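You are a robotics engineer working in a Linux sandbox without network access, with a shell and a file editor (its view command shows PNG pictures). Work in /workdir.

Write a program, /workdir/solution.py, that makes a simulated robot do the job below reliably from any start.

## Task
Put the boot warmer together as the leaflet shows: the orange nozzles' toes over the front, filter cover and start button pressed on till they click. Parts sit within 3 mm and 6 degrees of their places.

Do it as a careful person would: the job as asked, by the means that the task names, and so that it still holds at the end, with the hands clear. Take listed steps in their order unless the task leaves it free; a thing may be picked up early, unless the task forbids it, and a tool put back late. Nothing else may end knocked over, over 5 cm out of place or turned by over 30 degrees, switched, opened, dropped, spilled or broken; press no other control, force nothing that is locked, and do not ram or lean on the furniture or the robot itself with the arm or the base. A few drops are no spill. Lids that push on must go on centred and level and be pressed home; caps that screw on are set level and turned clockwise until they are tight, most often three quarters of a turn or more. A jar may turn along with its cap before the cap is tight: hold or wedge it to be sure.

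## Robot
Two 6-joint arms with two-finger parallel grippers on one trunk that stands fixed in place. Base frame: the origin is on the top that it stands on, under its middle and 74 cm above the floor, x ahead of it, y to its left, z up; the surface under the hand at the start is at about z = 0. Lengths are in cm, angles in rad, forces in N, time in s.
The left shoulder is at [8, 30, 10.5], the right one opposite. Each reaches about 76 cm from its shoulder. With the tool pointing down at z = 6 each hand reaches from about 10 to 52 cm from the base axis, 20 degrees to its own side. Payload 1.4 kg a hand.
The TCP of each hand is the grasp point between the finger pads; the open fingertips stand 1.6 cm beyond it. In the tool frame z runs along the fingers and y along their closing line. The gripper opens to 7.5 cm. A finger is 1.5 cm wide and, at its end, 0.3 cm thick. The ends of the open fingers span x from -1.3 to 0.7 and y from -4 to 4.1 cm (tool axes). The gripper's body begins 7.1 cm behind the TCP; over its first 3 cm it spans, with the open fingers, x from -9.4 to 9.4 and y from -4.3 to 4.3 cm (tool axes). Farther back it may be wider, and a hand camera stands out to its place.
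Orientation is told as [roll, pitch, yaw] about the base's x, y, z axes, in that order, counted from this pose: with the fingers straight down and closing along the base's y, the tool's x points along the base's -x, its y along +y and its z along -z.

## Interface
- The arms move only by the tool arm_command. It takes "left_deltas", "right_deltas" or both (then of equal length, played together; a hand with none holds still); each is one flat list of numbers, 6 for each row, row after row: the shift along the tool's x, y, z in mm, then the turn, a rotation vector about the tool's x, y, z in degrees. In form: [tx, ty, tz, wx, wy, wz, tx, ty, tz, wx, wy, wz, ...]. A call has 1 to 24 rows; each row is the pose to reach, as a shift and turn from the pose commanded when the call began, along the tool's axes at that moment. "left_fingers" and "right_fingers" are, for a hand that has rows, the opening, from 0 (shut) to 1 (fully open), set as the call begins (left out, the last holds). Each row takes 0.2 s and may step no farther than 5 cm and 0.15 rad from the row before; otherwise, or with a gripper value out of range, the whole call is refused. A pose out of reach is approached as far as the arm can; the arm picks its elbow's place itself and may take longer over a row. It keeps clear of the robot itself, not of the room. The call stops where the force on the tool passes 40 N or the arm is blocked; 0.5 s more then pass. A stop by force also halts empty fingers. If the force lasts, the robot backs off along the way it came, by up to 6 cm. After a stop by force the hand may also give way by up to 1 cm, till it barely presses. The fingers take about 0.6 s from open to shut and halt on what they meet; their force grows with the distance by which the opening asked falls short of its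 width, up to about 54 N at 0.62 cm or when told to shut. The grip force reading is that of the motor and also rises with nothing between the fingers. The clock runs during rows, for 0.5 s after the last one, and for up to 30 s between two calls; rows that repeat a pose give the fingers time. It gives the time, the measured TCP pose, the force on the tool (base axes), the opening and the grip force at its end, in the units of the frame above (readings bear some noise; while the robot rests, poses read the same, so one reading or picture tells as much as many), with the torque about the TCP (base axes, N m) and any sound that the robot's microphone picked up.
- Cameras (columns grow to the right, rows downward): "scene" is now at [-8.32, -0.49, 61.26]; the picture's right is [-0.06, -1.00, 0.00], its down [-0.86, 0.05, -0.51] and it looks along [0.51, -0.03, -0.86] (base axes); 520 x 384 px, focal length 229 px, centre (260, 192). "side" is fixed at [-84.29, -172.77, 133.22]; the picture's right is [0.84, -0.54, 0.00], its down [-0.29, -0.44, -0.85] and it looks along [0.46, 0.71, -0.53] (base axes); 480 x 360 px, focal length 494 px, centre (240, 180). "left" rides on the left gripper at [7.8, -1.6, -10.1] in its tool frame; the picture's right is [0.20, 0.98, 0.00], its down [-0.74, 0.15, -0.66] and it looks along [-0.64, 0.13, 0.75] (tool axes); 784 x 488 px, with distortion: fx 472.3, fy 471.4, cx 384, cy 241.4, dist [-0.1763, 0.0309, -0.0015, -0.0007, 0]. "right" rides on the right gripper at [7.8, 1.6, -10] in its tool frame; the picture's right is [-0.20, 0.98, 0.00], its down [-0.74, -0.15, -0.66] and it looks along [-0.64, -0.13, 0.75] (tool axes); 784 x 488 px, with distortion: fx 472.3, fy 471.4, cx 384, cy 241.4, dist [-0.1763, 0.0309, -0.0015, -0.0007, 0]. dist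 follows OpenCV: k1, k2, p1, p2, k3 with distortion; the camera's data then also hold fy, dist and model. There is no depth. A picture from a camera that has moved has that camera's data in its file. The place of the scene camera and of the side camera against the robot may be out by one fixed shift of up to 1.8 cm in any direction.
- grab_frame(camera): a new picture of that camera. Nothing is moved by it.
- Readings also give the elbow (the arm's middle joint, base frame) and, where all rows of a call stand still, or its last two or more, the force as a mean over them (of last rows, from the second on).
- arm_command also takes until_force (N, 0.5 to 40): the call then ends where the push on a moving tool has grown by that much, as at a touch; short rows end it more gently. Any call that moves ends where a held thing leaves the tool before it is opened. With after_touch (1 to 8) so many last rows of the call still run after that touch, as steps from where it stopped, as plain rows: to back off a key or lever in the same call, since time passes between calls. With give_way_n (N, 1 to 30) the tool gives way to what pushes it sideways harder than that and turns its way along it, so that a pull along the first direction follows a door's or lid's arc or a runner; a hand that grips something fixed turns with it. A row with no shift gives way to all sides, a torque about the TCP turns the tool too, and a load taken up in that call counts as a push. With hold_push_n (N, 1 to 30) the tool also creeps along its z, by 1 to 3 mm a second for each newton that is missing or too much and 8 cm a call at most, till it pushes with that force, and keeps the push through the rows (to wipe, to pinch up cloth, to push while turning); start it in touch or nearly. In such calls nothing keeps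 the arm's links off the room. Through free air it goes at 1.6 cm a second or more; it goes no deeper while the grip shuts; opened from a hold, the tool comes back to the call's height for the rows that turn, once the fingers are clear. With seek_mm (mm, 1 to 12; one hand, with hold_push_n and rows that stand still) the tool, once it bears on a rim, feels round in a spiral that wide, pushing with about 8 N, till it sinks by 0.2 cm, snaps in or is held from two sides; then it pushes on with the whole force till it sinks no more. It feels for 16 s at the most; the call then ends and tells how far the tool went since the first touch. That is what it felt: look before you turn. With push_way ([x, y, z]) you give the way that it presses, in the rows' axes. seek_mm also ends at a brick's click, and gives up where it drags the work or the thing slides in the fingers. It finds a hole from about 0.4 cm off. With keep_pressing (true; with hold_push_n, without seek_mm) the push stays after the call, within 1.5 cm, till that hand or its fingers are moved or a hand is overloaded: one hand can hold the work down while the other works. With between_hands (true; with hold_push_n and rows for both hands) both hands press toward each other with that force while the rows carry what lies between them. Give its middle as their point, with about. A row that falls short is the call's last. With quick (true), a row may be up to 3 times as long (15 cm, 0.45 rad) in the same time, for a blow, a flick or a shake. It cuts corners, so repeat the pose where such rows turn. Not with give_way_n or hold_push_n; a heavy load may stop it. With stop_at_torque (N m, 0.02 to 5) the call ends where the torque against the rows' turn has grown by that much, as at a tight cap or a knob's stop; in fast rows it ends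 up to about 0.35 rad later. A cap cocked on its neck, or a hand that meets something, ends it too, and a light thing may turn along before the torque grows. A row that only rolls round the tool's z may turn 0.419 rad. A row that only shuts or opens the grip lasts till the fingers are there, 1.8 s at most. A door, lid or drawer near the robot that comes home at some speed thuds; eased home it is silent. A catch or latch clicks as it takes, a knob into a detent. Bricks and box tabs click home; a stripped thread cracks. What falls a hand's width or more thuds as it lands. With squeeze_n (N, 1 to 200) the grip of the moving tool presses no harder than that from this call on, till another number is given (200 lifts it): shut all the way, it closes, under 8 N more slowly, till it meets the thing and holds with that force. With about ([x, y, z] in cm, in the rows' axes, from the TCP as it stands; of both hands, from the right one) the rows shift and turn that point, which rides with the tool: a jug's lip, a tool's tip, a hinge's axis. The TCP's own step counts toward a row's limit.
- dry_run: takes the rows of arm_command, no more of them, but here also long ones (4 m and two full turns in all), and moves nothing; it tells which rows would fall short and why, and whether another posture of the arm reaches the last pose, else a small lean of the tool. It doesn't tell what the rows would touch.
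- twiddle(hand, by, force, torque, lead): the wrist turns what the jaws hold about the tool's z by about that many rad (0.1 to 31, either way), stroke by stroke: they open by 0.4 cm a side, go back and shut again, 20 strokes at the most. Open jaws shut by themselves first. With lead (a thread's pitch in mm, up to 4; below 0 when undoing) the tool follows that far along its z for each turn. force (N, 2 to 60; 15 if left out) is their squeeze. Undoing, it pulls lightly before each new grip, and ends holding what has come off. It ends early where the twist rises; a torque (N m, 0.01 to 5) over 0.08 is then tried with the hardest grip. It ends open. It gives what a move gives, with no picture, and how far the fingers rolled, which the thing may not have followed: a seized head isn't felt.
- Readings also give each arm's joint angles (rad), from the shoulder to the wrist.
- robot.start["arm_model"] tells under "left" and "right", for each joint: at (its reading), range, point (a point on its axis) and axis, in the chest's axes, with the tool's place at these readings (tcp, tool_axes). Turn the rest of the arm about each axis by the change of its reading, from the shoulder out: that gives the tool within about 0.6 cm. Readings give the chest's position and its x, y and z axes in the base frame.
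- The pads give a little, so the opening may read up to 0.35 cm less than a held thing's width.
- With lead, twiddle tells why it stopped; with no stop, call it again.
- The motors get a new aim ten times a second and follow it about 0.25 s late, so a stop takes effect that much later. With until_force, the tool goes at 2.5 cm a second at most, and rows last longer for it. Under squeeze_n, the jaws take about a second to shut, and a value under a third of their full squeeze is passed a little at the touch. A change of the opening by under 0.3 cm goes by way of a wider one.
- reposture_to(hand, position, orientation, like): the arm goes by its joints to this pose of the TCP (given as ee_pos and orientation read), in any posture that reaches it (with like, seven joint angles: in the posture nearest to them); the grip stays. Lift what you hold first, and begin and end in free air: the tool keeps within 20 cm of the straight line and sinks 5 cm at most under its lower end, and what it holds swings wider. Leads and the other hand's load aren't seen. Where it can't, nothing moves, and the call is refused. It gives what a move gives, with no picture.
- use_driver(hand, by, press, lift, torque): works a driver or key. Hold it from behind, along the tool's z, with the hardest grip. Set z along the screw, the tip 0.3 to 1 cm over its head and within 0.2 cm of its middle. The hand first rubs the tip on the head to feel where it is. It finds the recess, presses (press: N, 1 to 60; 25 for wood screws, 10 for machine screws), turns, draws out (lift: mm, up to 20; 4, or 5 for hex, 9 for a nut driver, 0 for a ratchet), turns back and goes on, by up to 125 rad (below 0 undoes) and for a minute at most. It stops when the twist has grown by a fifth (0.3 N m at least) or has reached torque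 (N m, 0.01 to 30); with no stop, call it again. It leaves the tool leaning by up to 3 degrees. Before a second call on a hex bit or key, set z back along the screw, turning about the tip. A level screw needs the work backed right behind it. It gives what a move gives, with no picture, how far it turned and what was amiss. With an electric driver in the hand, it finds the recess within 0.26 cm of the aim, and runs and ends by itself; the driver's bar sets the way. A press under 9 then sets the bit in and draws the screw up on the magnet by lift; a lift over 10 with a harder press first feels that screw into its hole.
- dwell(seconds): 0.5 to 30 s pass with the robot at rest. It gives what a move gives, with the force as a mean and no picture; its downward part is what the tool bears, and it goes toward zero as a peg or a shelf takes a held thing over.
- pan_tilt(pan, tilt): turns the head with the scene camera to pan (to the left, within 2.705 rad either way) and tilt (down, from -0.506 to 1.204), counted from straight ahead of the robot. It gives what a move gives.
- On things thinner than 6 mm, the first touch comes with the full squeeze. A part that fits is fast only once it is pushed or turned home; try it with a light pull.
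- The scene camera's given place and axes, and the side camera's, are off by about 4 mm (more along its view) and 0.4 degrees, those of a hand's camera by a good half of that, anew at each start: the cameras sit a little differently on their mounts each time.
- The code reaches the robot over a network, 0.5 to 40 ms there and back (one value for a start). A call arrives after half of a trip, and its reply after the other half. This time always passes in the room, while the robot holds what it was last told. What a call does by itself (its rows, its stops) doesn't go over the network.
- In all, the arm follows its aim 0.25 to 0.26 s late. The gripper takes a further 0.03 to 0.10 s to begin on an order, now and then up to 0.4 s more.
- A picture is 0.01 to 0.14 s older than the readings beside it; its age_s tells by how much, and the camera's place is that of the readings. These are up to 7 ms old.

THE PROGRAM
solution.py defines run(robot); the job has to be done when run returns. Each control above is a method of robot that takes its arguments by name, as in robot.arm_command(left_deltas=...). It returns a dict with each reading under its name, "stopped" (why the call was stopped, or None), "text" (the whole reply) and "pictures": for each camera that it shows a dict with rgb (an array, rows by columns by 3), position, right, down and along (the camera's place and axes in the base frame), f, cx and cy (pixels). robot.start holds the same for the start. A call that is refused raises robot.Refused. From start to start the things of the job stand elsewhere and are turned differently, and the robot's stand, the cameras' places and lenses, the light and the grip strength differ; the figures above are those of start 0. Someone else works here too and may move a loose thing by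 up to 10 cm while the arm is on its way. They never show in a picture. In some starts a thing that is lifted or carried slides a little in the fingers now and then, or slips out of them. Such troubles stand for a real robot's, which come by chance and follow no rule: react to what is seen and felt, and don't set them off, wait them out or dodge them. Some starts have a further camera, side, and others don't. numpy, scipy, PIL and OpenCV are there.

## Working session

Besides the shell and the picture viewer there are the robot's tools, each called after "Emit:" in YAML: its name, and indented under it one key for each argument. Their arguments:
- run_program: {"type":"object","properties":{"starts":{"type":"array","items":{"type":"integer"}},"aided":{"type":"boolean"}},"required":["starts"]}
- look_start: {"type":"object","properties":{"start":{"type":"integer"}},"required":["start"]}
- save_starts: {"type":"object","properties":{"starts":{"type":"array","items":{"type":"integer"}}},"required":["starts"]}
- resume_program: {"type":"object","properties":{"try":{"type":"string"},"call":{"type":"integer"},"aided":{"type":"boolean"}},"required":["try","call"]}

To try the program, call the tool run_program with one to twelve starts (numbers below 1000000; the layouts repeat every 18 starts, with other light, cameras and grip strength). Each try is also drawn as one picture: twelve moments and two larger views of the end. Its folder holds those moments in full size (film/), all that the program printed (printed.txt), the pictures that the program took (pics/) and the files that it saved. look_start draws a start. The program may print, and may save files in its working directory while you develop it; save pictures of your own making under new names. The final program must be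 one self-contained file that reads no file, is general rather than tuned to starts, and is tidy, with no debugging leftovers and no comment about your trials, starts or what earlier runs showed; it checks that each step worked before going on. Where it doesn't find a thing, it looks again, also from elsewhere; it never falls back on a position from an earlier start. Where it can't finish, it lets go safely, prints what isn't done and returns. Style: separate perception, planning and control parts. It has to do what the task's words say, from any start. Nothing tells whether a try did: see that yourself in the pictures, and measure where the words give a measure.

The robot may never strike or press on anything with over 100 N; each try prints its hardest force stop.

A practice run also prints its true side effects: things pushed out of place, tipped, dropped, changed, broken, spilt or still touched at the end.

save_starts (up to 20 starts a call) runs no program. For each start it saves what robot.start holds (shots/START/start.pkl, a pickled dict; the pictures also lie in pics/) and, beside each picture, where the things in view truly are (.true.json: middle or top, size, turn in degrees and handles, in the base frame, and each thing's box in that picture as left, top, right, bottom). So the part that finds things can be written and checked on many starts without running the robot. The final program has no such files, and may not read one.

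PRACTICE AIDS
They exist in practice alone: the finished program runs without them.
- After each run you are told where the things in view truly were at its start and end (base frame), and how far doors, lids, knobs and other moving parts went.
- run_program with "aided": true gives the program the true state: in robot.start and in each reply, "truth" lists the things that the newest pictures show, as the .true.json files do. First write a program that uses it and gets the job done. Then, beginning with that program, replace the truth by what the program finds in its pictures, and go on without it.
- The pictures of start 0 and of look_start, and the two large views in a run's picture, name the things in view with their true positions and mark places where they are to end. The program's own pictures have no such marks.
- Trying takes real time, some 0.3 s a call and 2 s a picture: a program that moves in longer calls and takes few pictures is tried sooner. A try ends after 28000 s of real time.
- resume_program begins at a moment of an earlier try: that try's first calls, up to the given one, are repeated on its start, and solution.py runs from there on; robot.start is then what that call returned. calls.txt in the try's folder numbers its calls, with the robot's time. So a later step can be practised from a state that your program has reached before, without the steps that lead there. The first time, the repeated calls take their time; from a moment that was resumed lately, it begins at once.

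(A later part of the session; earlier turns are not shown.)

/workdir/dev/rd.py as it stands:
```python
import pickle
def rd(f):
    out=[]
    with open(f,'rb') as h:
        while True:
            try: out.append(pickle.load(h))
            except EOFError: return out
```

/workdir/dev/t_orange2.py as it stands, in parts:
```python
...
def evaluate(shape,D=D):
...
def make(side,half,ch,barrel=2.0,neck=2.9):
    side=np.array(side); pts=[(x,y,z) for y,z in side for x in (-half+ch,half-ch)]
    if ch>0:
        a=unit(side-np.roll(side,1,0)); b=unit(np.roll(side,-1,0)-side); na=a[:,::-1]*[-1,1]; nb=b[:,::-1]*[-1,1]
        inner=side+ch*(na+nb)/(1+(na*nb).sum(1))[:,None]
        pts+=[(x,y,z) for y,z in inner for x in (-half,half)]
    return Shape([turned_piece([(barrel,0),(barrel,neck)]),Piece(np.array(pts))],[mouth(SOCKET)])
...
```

View /workdir/v/m.png

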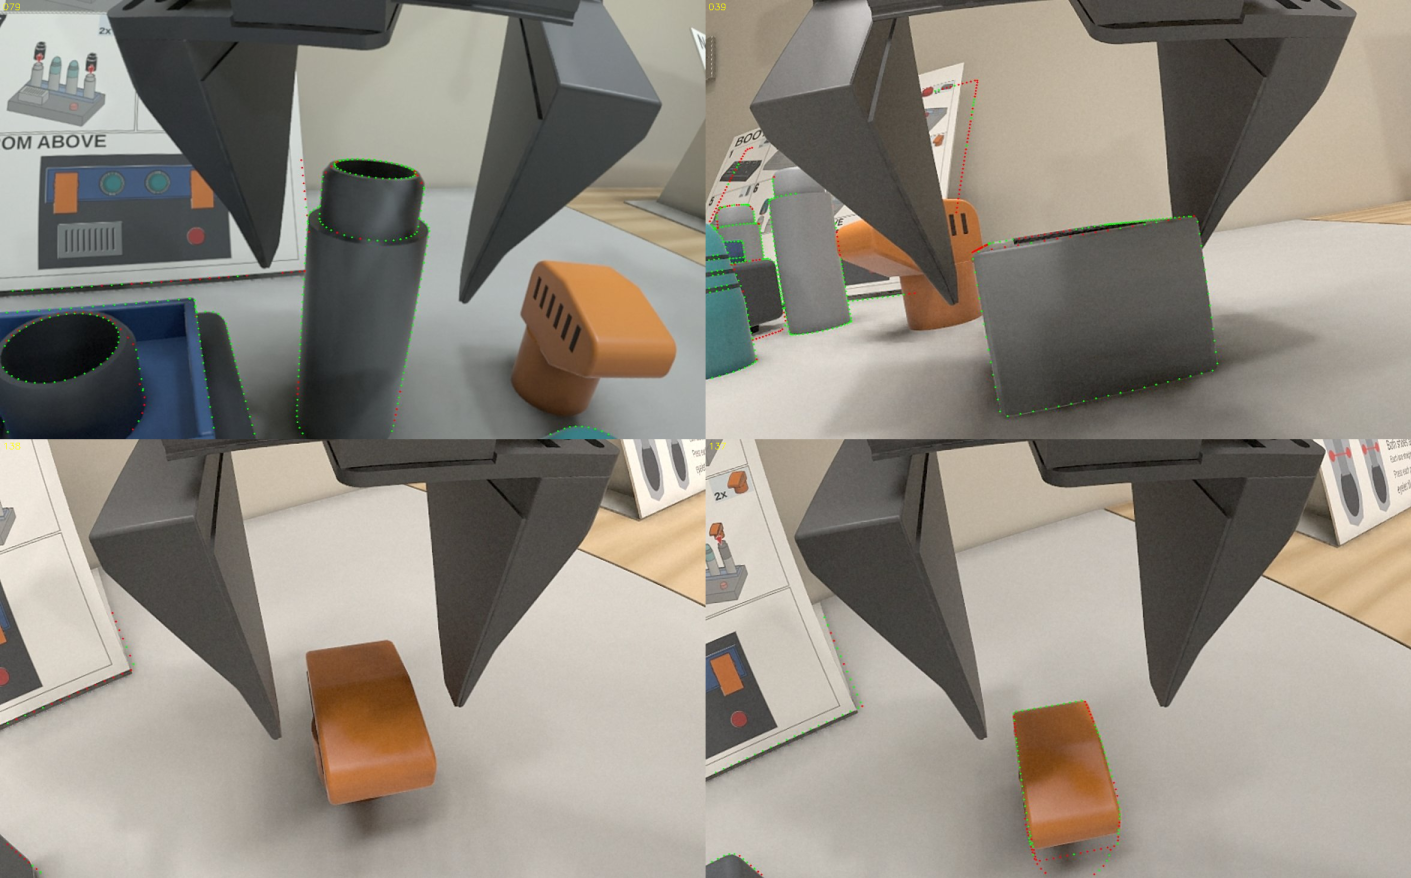

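```bash
cd /workdir/dev; cat > /tmp/t4.py <<'EOF'
from t_orange2 import *
side=[(1.93,2.88),(1.94,5.47),(1.68,5.9),(1.17,6.24),(-1.28,6.41),(-4.26,5.67),(-4.6,5.38),(-4.6,4.27),(-2.14,2.87)]
for half,ch,b,n in ((1.78,0.1,1.985,3.04),(1.76,0,1.985,3.04),(1.745,0,1.985,3.04),(1.76,0,2.0,3.0),(1.75,0,2.0,3.0),(1.75,0,1.985,3.0),(1.78,0.1,2.0,3.0)):
    R=evaluate(make(side,half,ch,b,n)); print(half,ch,b,n,R[:,:2].mean(0),np.percentile(R[:,0],[0,5,25]))
EOF
PYTHONPATH=.:$PYTHONPATH python3 /tmp/t4.py; python3 t_bias.py '032_*' | grep orange; cat ../src/40_planning.py
```

```text
1.78 0.1 1.985 3.04 [0.903 0.373] [0.41  0.818 0.893]
1.76 0 1.985 3.04 [0.882 0.46 ] [0.417 0.75  0.87 ]
1.745 0 1.985 3.04 [0.878 0.466] [0.419 0.78  0.861]
1.76 0 2.0 3.0 [0.882 0.456] [0.404 0.763 0.872]
1.75 0 2.0 3.0 [0.878 0.464] [0.405 0.78  0.864]
1.75 0 1.985 3.0 [0.88  0.461] [0.416 0.78  0.862]
1.78 0.1 2.0 3.0 [0.898 0.392] [0.396 0.82  0.893]
orange nozzle    29 ray,fwd,side,z,support [-0.09  -0.09  -0.026  0.031  0.753] [0.16 0.16 0.07 0.07 0.08]


# ======================================================================================
# Planning
# ======================================================================================

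STANDOFF, LIFT, HOVER = 6.5, 3.5, 2.5
STOP_COST = 3.0


@dataclass
class Grasp:
    """A grip with one anchor and one tilt of the hand."""
    tool: np.ndarray  # the tool's pose in the thing's frame
    width: float
    wide: float       # opening with which to reach round the thing
    cost: float
    spare: bool

    @property
    def loose(self):
        """Opening with which to let go of the thing."""
        return min(self.wide, self.width + 1.3)


def grasps_of(kind, room, step=10, fallen=False, spares=False):
    """The grasps, at tilts that many degrees apart, in which the thing stays clear of the gripper's body.

    What has fallen over may also be taken from its underside.
    """
    def cost(grip, anchor, tilt):
        off_middle = norm(np.subtract(anchor, (grip.anchors or kind.grips[0].anchors)[0]) * (0.6, 0.6, 0.25))
        return off_middle + min(0.8 * ((tilt - 12) * DEG) ** 2, 2) + 0.5 * (2.2 - min(room, FULL_OPENING - grip.width))

    tilts = range(-180, 180, step) if fallen else range(-90, 91, step)
    grasps = [Grasp(shift(*anchor) @ hand_pose(grip.azimuth, tilt * DEG) @ shift(z=-grip.depth), grip.width,
                    min(FULL_OPENING, grip.width + room), cost(grip, anchor, tilt), anchor in grip.spares)
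              for grip in kind.grips for anchor in grip.anchors + grip.spares * spares for tilt in tilts]
    balls = LINK_BALLS[3]
    return [grasp for grasp in grasps if (kind.shape.distance(carry(grasp.tool, balls[:, :3])) - balls[:, 3]).min() > 0.3]


@dataclass
class Transfer:
    """One move of a part, to its slot or, where it needs another grasp first, to a pose on the table."""
    hand: Hand
    body: Body
    grasp: Grasp
    facing: np.ndarray  # the equivalent of the body's pose to which the grasp applies
    goal: np.ndarray
    slot: Slot
    cost: float

    def pick_pose(self):
        return self.body.pose() @ self.facing @ self.grasp.tool


class Planner:
    """Clearances, free paths, viewpoints and grasps, for the world as it is estimated."""

    LEAST_GAP, LEAST_SLACK = 0.15, 0.07
    GRASP_SETS = (2.2, 10), (1.1, 5)  # room round the part and step of the tilts: first the easy, then the narrow grasps
    JOINT_REACH = np.array([40.0, 40.0, 35.0, 22.0, 17.0, 10.0])

    def __init__(self, world):
        self.world = world
        self.random = np.random.default_rng(0)
        self.imagined = []  # obstacles that are not there yet
        self.floor = 0.0    # raised while things may stand about unseen

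    def seat(self, slot):
        return self.world.base.pose() @ slot.seat

    def misfit(self, body, slot):
        """How far a body is from sitting in a slot: aside, above its seat, and turned or leaning."""
        seats = self.seat(slot) @ (slot.kind.turns() if slot.kind.symmetry else np.eye(4)[None])
        errors = inverse(seats) @ body.pose()
        angle = norm(to_twist(errors)[:, 3:]).min() if slot.kind.symmetry else lean_of(errors[0])
        return norm(errors[0, :2, 3]), errors[0, 2, 3], angle

    def gaps(self, centres, radii, obstacles, cap):
        """Least distance of each row of balls from the obstacles, given as (shape, pose)."""
        least = np.full(len(centres), cap)
        middles = centres.mean(1)
        reaches = (norm(centres - middles[:, None]) + radii).max(1)
        for shape, placed in obstacles:
            back = inverse(placed)
            rows = np.nonzero(shape.box_distance(carry(back, middles)) - reaches < least)[0]
            if len(rows):
                local = carry(back, centres[rows])
                distance = shape.box_distance(local) - radii
                close = distance < least[rows, None]
                distance[close] = shape.distance(local[close]) - np.broadcast_to(radii, close.shape)[close]
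                least[rows] = np.minimum(least[rows], distance.min(1))
        return least

    def clearance(self, hand, q, opening, load=None, ignore=(), cap=4.0):
        """Least distance of the arm and its load (shape, pose in the tool) from all else, for rows of joints."""
        bodies = [body for body in self.world.bodies if body.parent is not hand and body not in ignore]
        obstacles = [(body.shape, body.pose()) for body in bodies] + self.imagined
        tool = hand.links(q)[3]
        centres, radii = hand.balls(q)
        fingers = np.vstack([np.vstack([skin, FINGER_TIP]) + (0, side * opening / 2, 0) for side, skin in FINGER_SKINS.items()])
        points = fingers if load is None else np.vstack([fingers, carry(load[1], load[0].skin)])
        points = carry(tool, points)
        upper, fore, wrist = np.cumsum([len(balls) for balls in LINK_BALLS[:3]])
        least = np.minimum((centres[..., 2] - radii)[:, upper:].min(1), points[..., 2].min(1)) - self.floor
        shoulder = len(SHOULDER_BALLS)  # it hardly strays, so a gap there counts threefold
        least = np.minimum.reduce([least, 3 * self.gaps(centres[:, :shoulder], radii[:shoulder], obstacles, cap / 3),
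                                   self.gaps(centres[:, shoulder:fore], radii[shoulder:fore], obstacles, cap),
                                   self.gaps(centres[:, fore:], radii[fore:], obstacles, cap),
                                   self.gaps(points, 0.0, obstacles, cap)])
        for leaflet in self.world.all_of(LEAFLET):
            wall = leaflet.shape.high[0] - 2
            least = np.minimum(least, wall - carry(inverse(leaflet.pose()), centres)[..., 0].max(1) - 2)
        ends = np.concatenate([centres[:, wrist:], points[:, ::5]], 1)
        end_radii = np.r_[radii[wrist:], np.zeros(ends.shape[1] - len(radii[wrist:]))]
        own = norm(ends[:, :, None] - centres[:, None, :upper]) - np.maximum(end_radii, 1.0)[:, None] - radii[:upper]
        other = self.world.other(hand)
        moving = np.vstack([np.column_stack(other.balls(other.q)), np.column_stack(other.fist(other.q))]) + (0, 0, 0, 1.2)
        foreign = np.vstack([POLE_BALLS, other.column(), moving])
        return np.minimum.reduce([least, own.min((1, 2)), self.ball_gap(ends, end_radii, self.feet()),
                                  self.ball_gap(centres, radii, foreign) - 1.0, self.ball_gap(ends, end_radii, foreign) - 0.3,
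                                  self.ball_gap(*hand.fist(q), moving) - 1.0])

    def feet(self):
        return np.vstack([POLE_BALLS[:1]] + [hand.foot() for hand in self.world.hands])

    @staticmethod
    def ball_gap(centres, radii, balls):
        distance = cdist(centres.reshape(-1, 3), balls[:, :3]) - balls[:, 3]
        return (distance.min(1).reshape(centres.shape[:2]) - radii).min(1)

    def clearance_now(self, hand, q, cap=4.0):
        """Clearance with the present opening and load."""
        load = (hand.held.shape, hand.held.local) if hand.held else None
        return self.clearance(hand, q, hand.opening, load, cap=cap)

    def segment(self, start, end, step=1.2):
        count = int(np.ceil(norm((end - start) * self.JOINT_REACH) / step)) + 1
        return np.linspace(start, end, max(count, 2))

    def path(self, hand, goal):
        """Corners of a free path in joint space, or None; near its ends it may be as tight as they are."""
        ends = np.array([hand.q, goal])
        room, slack = self.clearance_now(hand, ends), min(0.05, hand.kinematics.slack(ends).min() - 0.02)
        if room[1] < 0:
            return None

        def passes(q, margin):
            away = norm((q[:, None] - ends) * self.JOINT_REACH)
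            needed = np.minimum(margin, (room - 0.15 - 0.1 * np.abs(room) + 0.08 * away).min(1))
            return (self.clearance_now(hand, q, margin + 0.1) >= needed) & (hand.kinematics.slack(q) > slack)

        for margin, tries in ((3.5, 120), (2.2, 300), (1.2, 900)):
            paths = []
            while len(paths) < 3 and (corners := self.connect(hand, ends, lambda q: passes(q, margin), tries)):
                paths.append(self.shorten(corners, lambda q: passes(q, margin)))
                if self.length(paths[-1]) < 1.4 * self.length(ends) + 15:
                    break
            if paths:
                return min(paths, key=self.length)
        return None

    def length(self, corners):
        return norm(np.diff(corners, axis=0) * self.JOINT_REACH).sum()

    def connect(self, hand, ends, passes, tries):
        """Grows a random tree from either end until the two meet."""
        trees = [([end], [None]) for end in ends]

        def grow(tree, target):
            nodes, parents = tree
            nearest = int(np.argmin(norm((np.array(nodes) - target) * self.JOINT_REACH)))
            steps = self.segment(nodes[nearest], target)[1:]
            reached = 0
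            for chunk in np.split(steps, [4, 20]):
                free = passes(chunk) if len(chunk) else np.ones(0, bool)
                reached += int(np.cumprod(free).sum())
                if not free.all():
                    break
            for index in sorted({reached // 2, reached} - {0}):
                nodes.append(steps[index - 1])
                parents.append(nearest)
            return reached == len(steps)

        def branch(tree):
            nodes, parents = tree
            chain = [len(nodes) - 1]
            while parents[chain[-1]] is not None:
                chain.append(parents[chain[-1]])
            return [nodes[index] for index in chain]

        for number in range(tries):
            if grow(trees[number % 2], trees[1 - number % 2][0][-1]):
                return branch(trees[0])[::-1] + branch(trees[1])[1:]
            nodes = trees[number % 2][0]
            grow(trees[number % 2], self.sample(hand, nodes[self.random.integers(len(nodes))]))
        return None

    def sample(self, hand, near):
        """Random joint angles, mostly with the tool raised from where it is at the given ones."""
        kinematics = hand.kinematics
        rise = self.random.normal((0, 0, 7), (3, 3, 4))
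        q = kinematics.joints(shift(*rise) @ kinematics.tool(near) @ from_twist(np.r_[0, 0, 0, self.random.normal(0, 0.12, 3)]))
        if self.random.random() < 0.4 or np.isnan(q).any():
            q = near + self.random.normal((0, -0.25, 0, -0.1, 0, 0), 0.35)
        low = np.maximum(kinematics.low + self.LEAST_SLACK, [-np.inf, -0.8, 0.6, -np.inf, -np.inf, -np.inf])
        return np.clip(q, low, kinematics.high - self.LEAST_SLACK)

    def shorten(self, corners, passes):
        corners = list(corners)
        for number in range(24):
            if len(corners) == 2:
                break
            legs = len(corners) - 1
            first, last = (0, legs - 1) if number == 0 else np.sort(self.random.choice(legs, 2, replace=False))
            a, b = self.random.random(2) * (number % 2)
            start = corners[first] + a * (corners[first + 1] - corners[first])
            end = corners[last + 1] + b * (corners[last] - corners[last + 1])
            if passes(self.segment(start, end)).all():
                corners[first + 1:last + 1] = [start, end] if number % 2 else []
        return corners

    def posture_cost(self, hand, tools):
        """Joint readings for tool poses and their awkwardness, which is infinite out of reach."""
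        q = hand.joints(tools)
        slack = np.minimum(hand.kinematics.slack(q), hand.kinematics.slack(q + hand.bend(q, hand.errors)) + 0.03)
        cost = 12 * np.maximum(0.25 - slack, 0) ** 2 + 0.5 * (q[..., 4] - np.pi / 2) ** 2 + 0.1 * q[..., 5] ** 2
        cost += 1.5 * np.maximum(1.1 - q[..., 2], 0) ** 2
        for barred in hand.barred:
            cost += 4 * np.exp(-(norm(q - barred) / 0.2) ** 2)
        return q, np.where((slack > self.LEAST_SLACK) & (q[..., 1] > -0.9), cost, np.inf)

    def views(self, hand, target, distance):
        """Ways for the hand's camera to see a point past the fingers: joints, cost, side, tilt and eye.

        It costs more to see it from another distance or toward the picture's edge; the arm is not to swing behind the robot.
        """
        ahead = np.arctan2(*(target - hand.kinematics.origin)[1::-1])
        sides, tilts, ranges = box(np.arange(-90, 91, 15) * DEG, np.arange(-20, 61, 10) * DEG, (0.8, 1.0, 1.25, 1.6)).T
        ways = box((0, -0.28, 0.28, -0.55, 0.55), (-0.2, -0.38), [1])
        rays = distance * ranges[:, None] * unit(ways)[:, None]
        tools = shift(*target) @ hand_pose(ahead + sides, tilts) @ pose(position=-carry(hand.camera.local, rays))
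        q, cost = self.posture_cost(hand, tools)
        cost += np.maximum(ranges, ranges ** -2) + 3 * norm(ways - ways[0])[:, None]
        cost[np.abs(q[..., 0]) > 1.6] = np.inf
        eyes = (tools @ hand.camera.local)[..., :3, 3]
        return q.reshape(-1, 6), cost.ravel(), np.tile(sides, len(ways)), np.tile(tilts, len(ways)), eyes.reshape(-1, 3)

    def in_sight(self, hand, eye, points, subject):
        """The share of the points that neither the other arm nor a thing, but for the subject, hides."""
        other = self.world.other(hand)
        balls = np.vstack([POLE_BALLS, other.column(), np.column_stack(other.balls(other.q))])
        rays = points - eye
        along = np.clip((balls[:, :3] - eye) @ rays.T / (rays * rays).sum(1), 0, 1)
        shown = (norm(eye + along[..., None] * rays - balls[:, None, :3]) > balls[:, 3:]).all(0)
        for thing in other.fingers() + [body for body in self.world.bodies if body is not subject]:
            back = inverse(thing.pose())
            shown &= ~thing.shape.hides(carry(back, eye), carry(back, points))
        return shown.mean()

    def best_view(self, hand, q, cost, eyes, points, subject, margin):
        """The cheapest of the views that is free and shows the points, or None."""
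        best, least = None, np.inf
        for index in np.argsort(cost)[:np.isfinite(cost).sum()]:
            if cost[index] >= least:
                break
            if self.clearance_now(hand, q[index, None], margin + 1)[0] > margin:
                shown = self.in_sight(hand, eyes[index], points, subject)
                if shown > 0.3 and cost[index] + 4 * (1 - shown) < least:
                    best, least = q[index], cost[index] + 4 * (1 - shown)
        return best

    def viewpoint(self, hand, target, distance, subject=None, side=0.0, tilt=25 * DEG, margin=4.0):
        """Joints at which the hand's camera sees a point; side and tilt are wishes."""
        q, cost, sides, tilts, eyes = self.views(hand, target, distance)
        cost += (sides - side) ** 2 + (tilts - tilt) ** 2
        return self.best_view(hand, q, cost, eyes, target + ring(1.5, 0, corners=6), subject, margin)

    def cross_view(self, hand, body):
        """Joints at which the hand's camera sees a body from above, across the line of sight of the other hand's."""
        target = body.pose()[:3, 3]
        q, cost, _, _, eyes = self.views(hand, target, 26)
        sight = unit(target - self.world.other(hand).camera.pose()[:3, 3])
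        rays = unit(target - eyes)
        cost = 0.4 * cost + 2 * (rays @ sight) ** 2 + 8 * (rays[:, 2] + 0.55) ** 2
        return self.best_view(hand, q, cost, eyes, carry(body.pose(), body.shape.skin), body, 3.0)

    @staticmethod
    def nudge(hand, body, retry):
        """How far to aim beside a slot at each retry: first along the line of sight, which is judged worst."""
        x, y = 0.15 * unit((body.middle() - hand.camera.pose()[:3, 3])[:2])
        return np.array([(0, 0), (x, y), (-x, -y), (-y, x), (y, -x)][retry % 5])

    def station_costs(self, hand, body, grasps, poses, rise, placing):
        """Cost of taking a body from each pose (or of leaving it there) with each grasp."""
        costs = np.full((len(grasps), len(poses)), np.inf)
        for number, grasp in enumerate(grasps):
            tools = poses @ grasp.tool
            level = np.nonzero((np.abs(tools[:, 2, 1]) < (0.6 if body.kind.symmetry else 0.2)) & (tools[:, 2, 2] < 0.05))[0]
            empty = [tools[level] @ shift(z=-back) for back in (0, STANDOFF / 2, STANDOFF)]
            laden = [shift(z=height) @ tools[level] for height in (1.2, rise / 2 + 0.6, rise)]
            q, cost = self.posture_cost(hand, np.array(empty + laden))
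            cost = cost.max(0, initial=0)
            usable = np.isfinite(cost)
            if not usable.any():
                continue
            opening = (grasp.loose if placing else grasp.wide) + 0.4
            gaps = self.clearance(hand, q[:, usable].reshape(-1, 6), opening, None, [body], 2.5).reshape(6, -1)
            if not placing:
                gaps[0] = np.minimum(gaps[0], self.clearance(hand, q[0, usable], grasp.width, None, [body], 0.5))
            tight = 2.5 * np.maximum(1.3 - gaps[1:].min(0), 0) ** 2 + 0.3 * (2.5 - gaps[2]) ** 2
            costs[number, level[usable]] = np.where(gaps.min(0) > self.LEAST_GAP, cost[usable] + tight, np.inf)
        return costs

    def slot_costs(self, body, grasps, slot):
        """Poses in which a body fills a slot, and the costs by hand, grasp and pose."""
        poses, rise = self.seat(slot) @ shift(z=slot.drop) @ slot.kind.turns(), slot.depth + slot.hurdle + HOVER
        return poses, np.array([self.station_costs(hand, body, grasps, poses, rise, True) for hand in self.world.hands])

    def pick_costs(self, body, grasps, placed):
        poses = placed @ body.kind.equivalents()
        return np.array([self.station_costs(hand, body, grasps, poses, LIFT, False) for hand in self.world.hands])

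    def hardest_slot(self, slots, bodies):
        """The slot that would be hardest to reach once the others are filled."""
        def cost(slot):
            self.imagined = [(other.kind.shape, self.seat(other)) for other in slots if other is not slot]
            grasps = grasps_of(slot.kind, 2.2, 15)
            costs = self.slot_costs(next(body for body in bodies if body.kind is slot.kind), grasps, slot)[1].min(2)
            self.imagined = []
            return np.minimum(costs.min(1), 20).sum()
        return max(slots, key=cost) if len(slots) > 1 else slots[0]

    def transfer(self, bodies, slot, aversion):
        """The best next move toward filling a slot with one of the bodies; None if there is none."""
        options = []
        for room, step in self.GRASP_SETS:
            if min((option.cost for option in options), default=np.inf) > 2:
                options += self.direct_moves(bodies, grasps_of(slot.kind, room, step), slot, aversion)
        for room, step in self.GRASP_SETS:
            if min(option.cost for option in options) > 6:
                options += [self.detour(body, room, step, slot, aversion) for body in bodies]
        if min(option.cost for option in options) == np.inf:
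            options += self.direct_moves(bodies, grasps_of(slot.kind, 1.1, 10, spares=True), slot, aversion)
        best = min(options, key=lambda option: option.cost)
        return best if np.isfinite(best.cost) else None

    def direct_moves(self, bodies, grasps, slot, aversion):
        goals, place = self.slot_costs(bodies[0], grasps, slot)
        return [self.best_move(body, grasps, place, goals, slot, aversion) for body in bodies]

    def make_room(self, body, aversion):
        """A move that takes the nearest loose part away from a body that is hemmed in, or None."""
        def gap(other):
            return self.gaps(carry(body.pose(), body.shape.skin)[None], 0.0, [(other.shape, other.pose())], 9.0)[0]
        loose = [other for other in self.world.bodies if other.kind.grips and other.parent is None and other is not body]
        for other in sorted(loose, key=gap):
            if gap(other) < 7:
                move = self.detour(other, 1.4, 10, None, aversion)
                if np.isfinite(move.cost):
                    return move
        return None

    def best_move(self, body, grasps, onward, goals, slot, aversion):
        """The cheapest pick, given the onward costs by hand, grasp and goal."""
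        pick = self.pick_costs(body, grasps, body.pose())
        extra = [[grasp.cost + aversion(hand, body, grasp) for grasp in grasps] for hand in self.world.hands]
        total = pick.min(2) + onward.min(2) + extra
        h, g = np.unravel_index(np.argmin(total), total.shape)
        return Transfer(self.world.hands[h], body, grasps[g], body.kind.equivalents()[np.argmin(pick[h, g])],
                        goals[np.argmin(onward[h, g])], slot, total[h, g])

    def elbow_room(self, body, points, cap):
        """Least distance of each row of points from the other things and from the robot's feet."""
        obstacles = [(other.shape, other.pose()) for other in self.world.bodies if other is not body]
        return np.minimum(self.gaps(points, 0.0, obstacles, cap), self.ball_gap(points, 0.0, self.feet()) - 3)

    def free_spots(self, body):
        """Places on the table with room round them, a few within easy reach of either arm and of both."""
        spots = box(np.arange(12, 48, 1.5), np.arange(-42, 43, 1.5), [1.0])
        room = self.elbow_room(body, spots[:, None], 10.0)
        room = np.where(room > 4.0, room + self.random.normal(0, 0.3, len(room)), -np.inf)
        left, right = (np.abs(norm(spots - hand.kinematics.origin) - 32) for hand in self.world.hands)
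        chosen = []
        for stretch in (np.maximum(left, right), left, right) * 2:
            best = np.argmax(room - 0.3 * stretch)
            if np.isfinite(room[best]):
                chosen.append(spots[best] * [1, 1, 0])
                room[norm(spots - chosen[-1]) < 9] = -np.inf
        return chosen

    def stops(self, body, rests):
        """Poses in which a body can be set down in these ways."""
        kind, stops = body.kind, []
        for spot, rest in itertools.product(self.free_spots(body), rests):
            yaws = np.arange(0, 360, 360 if kind.symmetry == 0 and abs(rest[2, 2]) > 0.99 else 30) * DEG
            stops.extend(shift(*spot) @ turn("z", yaws) @ rest)
        return [stop for stop in stops if self.elbow_room(body, carry(stop, kind.shape.skin)[None], 3.0)[0] > 1.5]

    def detour(self, body, room, step, slot, aversion):
        """The first move of the cheapest way to the slot (if any) that sets the body down for a new grasp."""
        kind, fallen = body.kind, lean_of(body.pose()) > 1.0
        grasps = grasps_of(kind, room, step, fallen, spares=body.parent is not None or room < 2)
        own = np.array([grasp.cost for grasp in grasps])
        stops = self.stops(body, kind.rests() if fallen else kind.rests()[:1])
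        if not stops:
            return Transfer(None, body, None, None, None, None, np.inf)
        goals = (np.array(stops)[:, None] @ kind.turns()).reshape(-1, 4, 4)
        costs = np.array([self.station_costs(hand, body, grasps, goals, LIFT, False) for hand in self.world.hands])
        at_stop = costs.reshape(2, len(grasps), len(stops), -1).min(3)
        direct = self.slot_costs(body, grasps, slot)[1].min(2) if slot else np.zeros((2, len(grasps)))
        to_go = direct = np.where([grasp.spare for grasp in grasps], np.inf, direct)
        for _ in range(2):
            from_stop = STOP_COST + (at_stop + (to_go + own)[..., None]).min((0, 1))
            to_go = np.minimum(direct, (at_stop + from_stop).min(2))
        return self.best_move(body, grasps, costs + np.repeat(from_stop, len(kind.turns())), goals, None, aversion)

    def onward(self, transfer, slots):
        """The best goal for a held part as it now sits in the fingers: one of the slots, else the table."""
        hand, body = transfer.hand, transfer.body
        grasp = replace(transfer.grasp, tool=inverse(body.local))
        options = [(slot, self.seat(slot) @ body.kind.turns()) for slot in slots if slot.kind is body.kind]
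        if stops := self.stops(body, body.kind.rests()):
            options.append((None, (np.array(stops)[:, None] @ body.kind.turns()).reshape(-1, 4, 4)))
        moves = []
        for slot, goals in options:
            rise = slot.depth + slot.hurdle + HOVER if slot else LIFT
            costs = self.station_costs(hand, body, [grasp], shift(z=0.7) @ goals, rise, True)[0]
            costs += 0 if slot else 6 + 4 * lean_of(goals)
            moves.append(replace(transfer, grasp=grasp, goal=goals[np.argmin(costs)], slot=slot, cost=costs.min()))
        best = min(moves, key=lambda move: move.cost, default=None)
        return best if best and np.isfinite(best.cost) else None

    def press_pose(self, body, aversion):
        """The hand, and its pose in a part's frame, that presses the middle of its top with shut fingers."""
        azimuths, tilts, _ = box(np.arange(0, 360, 15) * DEG, np.arange(10, 61, 10) * DEG, [0]).T
        tools = shift(z=body.shape.high[2]) @ hand_pose(azimuths, tilts) @ shift(*-FINGER_TIP[1])
        options = []
        for hand in self.world.hands:
            q, cost = self.posture_cost(hand, np.array([shift(z=height) @ body.pose() @ tools for height in (0, LIFT)]))
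            for index in np.nonzero(np.isfinite(cost.max(0)))[0]:
                gap = self.clearance(hand, q[:, index], 0.0, None, [body], 2.0).min()
                reach = norm(hand.kinematics.tool(q[0, index])[:2, 3] - hand.kinematics.origin[:2])
                total = cost[:, index].max() + tilts[index] ** 2 + (2 - gap) ** 2 + reach / 50 + aversion(hand, body, None)
                options += [(total, hand, tools[index])] if gap > self.LEAST_GAP else []
        return min(options, key=lambda option: option[0])[1:] if options else None

    def way_out(self, hand):
        """A pose that the tool reaches on a straight line out of a tight spot, or None."""
        here, best, most = hand.pose(), None, -np.inf
        for up, back in ((4, 0), (0, 5), (3, 3), (2, 0)):
            end = shift(z=up) @ here @ shift(z=-back)
            q = hand.joints(between(here, end, np.linspace(0.15, 1, 6)))
            if hand.kinematics.slack(q).min() > 0 and (room := self.clearance_now(hand, q, 1.5).sum()) > most:
                best, most = end, room
        return best
```

```bash
cd /workdir; cat src/50_control.py
```

```text
# ======================================================================================
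# Control
# ======================================================================================

class Setback(Exception):
    """Something did not go as planned; the job looks again and goes on from what it finds."""


class Impasse(Exception):
    """The job cannot go on."""


class Arm:
    """Moves one hand to true poses and keeps its estimate up to date."""

    ROWS_PER_CALL, LONGEST_ROW, WIDEST_ROW = 24, 3.5, 0.12
    STIFFNESS = np.array([80.0, 80.0, 80.0, 10.0, 10.0, 10.0])  # of the joints, in N m per rad
    PARKED = np.array([-0.45, -0.6, 1.8, 0.5, np.pi / 2, 0.0])
    SQUEEZE = 40

    def __init__(self, robot, hand, planner):
        self.robot, self.hand, self.planner, self.name = robot, hand, planner, hand.name
        self.aim = hand.read_pose

    def run(self, aims, opening=None):
        """Runs rows given as poses of the kind that the motors read."""
        options = {"squeeze_n": self.SQUEEZE} if opening == 0 else {}
        if opening is not None:
            options[self.name + "_fingers"] = float(np.clip(opening / FULL_OPENING, 0, 1))
        for first in range(0, len(aims), self.ROWS_PER_CALL):
            chunk = np.array(aims[first:first + self.ROWS_PER_CALL])
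            rows = to_twist(inverse(self.aim) @ chunk) * np.repeat([10, 1 / DEG], 3)
            reply = self.robot.arm_command(**{self.name + "_deltas": rows.ravel().tolist()}, **options)
            narrowed = self.hand.opening - reply[self.name + "_opening"]
            self.hand.update(self.hand.pose_in(reply))
            self.hand.opening = reply[self.name + "_opening"]
            self.planner.world.hear(self.hand, str(reply.get("heard")))
            short = "out of reach" in reply["text"]
            self.aim = self.hand.read_pose if short or reply["stopped"] else chunk[-1]
            if short and norm(chunk[-1, :3, 3] - self.aim[:3, 3]) > 1.0:
                self.hand.barred.append(np.nan_to_num(self.hand.kinematics.joints(chunk[-1])))
            dbg.moved(self, reply, len(chunk), options)  #dbg
            if reply["stopped"]:
                raise Setback(f"the {self.name} arm was {reply['stopped']}")
            if "meet the other arm" in reply["text"]:
                for hand in self.planner.world.hands:
                    hand.barred += [] if hand.held else [hand.q]
                raise Setback("the arms are in each other's way")
            if self.hand.held and opening is None and narrowed > 0.8:
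                raise Setback(f"the {self.hand.held.kind.name} has slipped in the fingers")

    def rows_to(self, aim, step):
        change = to_twist(inverse(self.aim) @ aim)
        count = int(max(norm(change[:3]) / step, norm(change[3:]) / (0.05 * step))) + 1
        return list(between(self.aim, aim, np.arange(1, count + 1) / count))

    def joints_for(self, goal):
        q = self.hand.joints(goal)
        if self.hand.kinematics.slack(q) < -0.02:
            raise Setback(f"the {self.name} arm cannot reach that far")
        return q

    def expect(self, goal, tolerance):
        """Makes sure that the tool has got near a true pose."""
        if norm(goal[:3, 3] - self.hand.pose()[:3, 3]) > tolerance:
            self.relax()
            raise Setback(f"the {self.name} arm was held up")

    def glide(self, goal, step=1.2, tolerance=1.5):
        """Moves the tool straight to a true pose, allowing for how the arm trails its aim now."""
        rows = self.rows_to(self.hand.kinematics.tool(self.joints_for(goal)) @ inverse(self.hand.read_pose) @ self.aim, step)
        self.run(rows + rows[-1:])
        self.expect(goal, tolerance)

    def settle(self, goal, tolerance, point=np.zeros(3), tries=3):
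        """Repeats a move until the joints' friction has left a point of the tool within the tolerance."""
        for _ in range(tries):
            now = self.hand.pose()
            distance = norm((carry(goal, point) - carry(now, point)) * [1, 1, 0.5])
            if distance < tolerance and norm(to_twist(inverse(now) @ goal)[3:]) < 0.8 * DEG + tolerance / 10:
                break
            self.glide(goal)
            if self.strained():
                self.relax()
                raise Setback(f"the {self.name} arm has met something")

    def travel(self, goal, opening=None):
        """Follows a free path to joint angles, the slower the tighter it is."""
        self.hand.opening = opening or self.hand.opening
        corners = self.planner.path(self.hand, goal)
        if corners is None:
            raise Setback(f"the {self.name} arm finds no free path")
        q = np.vstack([self.planner.segment(*pair, step=0.25) for pair in zip(corners, corners[1:])])
        tools = self.hand.kinematics.tool(q)
        steps = np.repeat(np.clip(self.planner.clearance_now(self.hand, q[::6]), 0.8, self.LONGEST_ROW), 6)[1:len(q)]
        changes = to_twist(inverse(tools[:-1]) @ tools[1:])
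        progress = np.cumsum(np.maximum(norm(changes[:, :3]), norm(changes[:, 3:]) * self.LONGEST_ROW / self.WIDEST_ROW) / steps)
        marks = np.linspace(0, progress[-1], int(progress[-1]) + 2)[1:]
        rows = list(tools[1:][np.minimum(np.searchsorted(progress, marks), len(progress) - 1)])
        self.run(self.rows_to(rows[0], 2.4) + rows[1:] + rows[-1:], opening)
        self.expect(self.hand.links(goal)[3], 2.5)

    def rise(self):
        """First move, before anything is known: up and back from the table."""
        start, origin = self.hand.read_pose, self.hand.kinematics.origin
        outward = unit((start[:3, 3] - origin) * [1, 1, 0])
        self.run(self.rows_to(shift(z=2.5) @ start, 1.5))
        high = shift(*origin[:2], 26) @ shift(*33 * outward) @ hand_pose(np.arctan2(*outward[1::-1]), 40 * DEG)
        self.run(self.rows_to(high, 2.0))

    def back_off(self):
        """Leaves a tight spot on a straight line."""
        if self.planner.clearance_now(self.hand, self.hand.q[None])[0] < 1.0:
            goal = self.planner.way_out(self.hand)
            if goal is not None:
                self.relax()
                self.glide(goal, 0.8)

    def park(self):
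        """Gets out of the way; if it cannot, it stays until the other arm has made room."""
        if norm(self.hand.q - self.PARKED) > 0.15:
            try:
                self.back_off()
                self.travel(self.PARKED)
            except (Setback, self.robot.Refused) as setback:
                print(f"Setback: {setback}.")
                dbg.log("SETBACK in park", setback)  #dbg

    def grip(self, opening):
        self.run([self.aim] * 3, opening)

    def strained(self):
        """Whether the tool trails its aim by more than friction and weight account for."""
        lag = to_twist(inverse(self.aim) @ self.hand.read_pose)
        return norm(lag[:3]) > 1.1 or norm(lag[3:]) > 2.2 * DEG

    def relax(self):
        """Takes the aim back to where the tool is, if it pushes on something."""
        if self.strained():
            self.run(self.rows_to(self.hand.read_pose, 1.0))

    def push(self, force, point):
        """Sets the soft joints to press a point of the tool straight down with that force."""
        kinematics = self.hand.kinematics
        heights = carry(kinematics.tool(self.hand.q + 1e-4 * np.eye(7, 6)), point[None])[:, 0, 2]
        levers = (heights[:6] - heights[6]) / 1e-4 / 100
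        rows = self.rows_to(kinematics.tool(self.hand.q - force * levers / self.STIFFNESS), 0.6)
        self.run(rows + rows[-1:])
```

```bash
cd /workdir/dev; cat > /tmp/t5.py <<'EOF'
from rd import rd
import glob,numpy as np
np.set_printoptions(suppress=True,precision=2,linewidth=200)
for f in sorted(glob.glob('/workdir/runs/03*/moves.pkl')):
    for m in rd(f):
        t=m['r']['text']
        if 'reach' in t or 'short' in t or 'meet' in t:
            i=t.find('time:'); print(f.split('/')[3],m['call'],m['h'],m['n'],repr(t[:i if i>0 else 300][:400]),m['r'][m['h']+'_joint angles'],m['read'][:3,3])
EOF
PYTHONPATH=.:$PYTHONPATH python3 /tmp/t5.py | cut -c1-600 | head -40; sed -n 358,366p ../runs/032_start211/calls.txt | cut -c1-900; grep -n "class Kinematics" -A95 ../src/20_models.py
```

```text
031_start200 3 right 2 'time: 4.1\nleft_ee_pos: [39.07, 29.63, 25.85]\nleft_orientation: [-0.005, -0.695, -0.005]\nleft_wrist_force: [-0.1, -0.1, 0.9]\nleft_torque: [0.01, 0.03, 0.01]\nleft_opening: 7.5\nleft_grip_force: 0.0\nleft_joint angles: [0.009, -0.147, 0.0, 1.527, 1.066, 1.567, 0.002]\nleft_elbow: [4.1, 30.02, 36.61]\nright' [0.009, 0.463, 0.0, 1.182, 1.531, 1.566, 0.009] [ 39.45 -29.56  14.46]
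031_start200 435 right 23 'time: 719.3\nleft_ee_pos: [20.79, -8.17, 28.27]\nleft_orientation: [-0.016, -0.656, -1.476]\nleft_wrist_force: [0.1, 0.1, 0.1]\nleft_torque: [0.02, -0.01, 0.0]\nleft_opening: 6.51\nleft_grip_force: 39.6\nleft_joint angles: [1.141, 0.291, 0.0, 0.913, 1.312, 1.353, -0.271]\nleft_elbow: [9.99, 21.3, 35.78]\nrig' [1.614, -0.792, 0.0, 1.415, 1.351, 1.829, 0.089] [  9.32 -17.23  39.14]
031_start208 3 right 2 'time: 4.0\nleft_ee_pos: [39.12, 29.61, 26.01]\nleft_orientation: [-0.005, -0.691, -0.007]\nleft_wrist_force: [2.1, 0.6, 0.8]\nleft_torque: [-0.02, 0.06, 0.03]\nleft_opening: 7.49\nleft_grip_force: 0.0\nleft_joint angles: [0.01, -0.14, 0.0, 1.513, 1.077, 1.569, 0.003]\nleft_elbow: [4.3, 30.0, 36.6]\nright_ee_' [0.005, 0.471, 0.0, 1.171, 1.529, 1.566, -0.012] [ 39.77 -29.77  14.4 ]
031_start208 214 left 3 'time: 380.5\nleft_ee_pos: [7.7, 48.35, 7.21]\nleft_orientation: [0.037, -0.361, 1.501]\nleft_wrist_force: [-1.5, -0.3, 4.5]\nleft_torque: [-0.14, 0.01, -0.08]\nleft_opening: 6.19\nleft_grip_force: 0.0\nleft_joint angles: [-1.438, -0.517, 0.0, 2.416, 0.883, 1.63, 0.059]\nleft_elbow: [4.6, 19.11, 33.52]\nleft ' [-1.438, -0.517, 0.0, 2.416, 0.883, 1.63, 0.059] [ 7.7  48.35  7.21]
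031_start208 215 left 2 'time: 381.2\nleft_ee_pos: [7.67, 48.34, 7.17]\nleft_orientation: [0.037, -0.361, 1.505]\nleft_wrist_force: [-0.4, 0.0, 0.7]\nleft_torque: [-0.01, 0.03, 0.02]\nleft_opening: 6.19\nleft_grip_force: 0.0\nleft_joint angles: [-1.442, -0.517, 0.0, 2.417, 0.883, 1.628, 0.059]\nleft_elbow: [4.6, 19.0, 33.5]\nleft ha' [-1.442, -0.517, 0.0, 2.417, 0.883, 1.628, 0.059] [ 7.67 48.34  7.17]
031_start208 216 left 2 'time: 381.9\nleft_ee_pos: [7.67, 48.34, 7.17]\nleft_orientation: [0.037, -0.361, 1.505]\nleft_wrist_force: [0.9, -0.7, 0.7]\nleft_torque: [0.01, 0.01, -0.01]\nleft_opening: 6.19\nleft_grip_force: 0.1\nleft_joint angles: [-1.442, -0.517, 0.0, 2.417, 0.883, 1.628, 0.059]\nleft_elbow: [4.6, 19.0, 33.5]\nleft ha' [-1.442, -0.517, 0.0, 2.417, 0.883, 1.628, 0.059] [ 7.67 48.34  7.17]
031_start208 217 left 2 'time: 382.7\nleft_ee_pos: [7.67, 48.33, 7.16]\nleft_orientation: [0.037, -0.361, 1.505]\nleft_wrist_force: [1.2, -1.0, 1.0]\nleft_torque: [-0.04, 0.01, 0.0]\nleft_opening: 6.19\nleft_grip_force: 0.0\nleft_joint angles: [-1.442, -0.517, 0.0, 2.417, 0.883, 1.628, 0.059]\nleft_elbow: [4.6, 19.0, 33.5]\nleft han' [-1.442, -0.517, 0.0, 2.417, 0.883, 1.628, 0.059] [ 7.67 48.33  7.16]
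032_start211 361 right 24 'time: 635.9\nleft_ee_pos: [33.84, 43.42, 39.33]\nleft_orientation: [0.049, -1.438, 0.403]\nleft_wrist_force: [0.3, -0.2, 0.3]\nleft_torque: [-0.01, 0.03, 0.01]\nleft_opening: 5.29\nleft_grip_force: 0.0\nleft_joint angles: [-0.443, -0.599, 0.0, 1.794, 0.508, 1.581, -0.005]\nleft_elbow: [-5.61, 24.5, 32.29]\nr' [1.792, -0.372, 0.0, 1.997, 1.035, 1.555, -0.157] [ 1.05 -6.01 16.43]
032_start218 3 right 2 'time: 4.0\nleft_ee_pos: [38.89, 29.64, 26.04]\nleft_orientation: [0.0, -0.693, -0.011]\nleft_wrist_force: [-1.3, 0.8, -0.6]\nleft_torque: [-0.02, -0.01, -0.01]\nleft_opening: 7.5\nleft_grip_force: 0.1\nleft_joint angles: [0.01, -0.148, 0.0, 1.52, 1.077, 1.569, 0.0]\nleft_elbow: [4.08, 30.0, 36.58]\nright_ee_' [0.005, 0.464, 0.0, 1.182, 1.527, 1.566, 0.007] [ 39.55 -29.67  14.38]
032_start219 1 left 2 'time: 1.0\nleft_ee_pos: [39.51, 29.57, 14.81]\nleft_orientation: [-0.007, 0.021, 0.0]\nleft_wrist_force: [0.3, -0.2, 0.4]\nleft_torque: [0.02, 0.0, -0.03]\nleft_opening: 7.51\nleft_grip_force: 0.1\nleft_joint angles: [0.009, 0.456, 0.0, 1.176, 1.531, 1.564, 0.007]\nleft_elbow: [19.59, 29.91, 34.21]\nleft han' [0.009, 0.456, 0.0, 1.176, 1.531, 1.564, 0.007] [39.51 29.57 14.81]
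032_start219 3 right 2 'time: 4.0\nleft_ee_pos: [38.99, 29.59, 25.76]\nleft_orientation: [-0.002, -0.695, -0.009]\nleft_wrist_force: [0.6, 0.5, 0.4]\nleft_torque: [0.03, -0.03, -0.01]\nleft_opening: 7.51\nleft_grip_force: 0.1\nleft_joint angles: [0.012, -0.152, 0.0, 1.536, 1.063, 1.571, 0.002]\nleft_elbow: [4.0, 30.0, 36.61]\nright' [0.009, 0.459, 0.0, 1.168, 1.529, 1.564, 0.007] [ 39.72 -29.54  14.85]
358 630.4 s arm_command
359 631.7 s arm_command
360 631.8 s grab_frame
361 635.9 s arm_command
362 637.0 s arm_command
363 637.1 s grab_frame
364 645.0 s arm_command
365 646.5 s arm_command
366 646.5 s grab_frame
```

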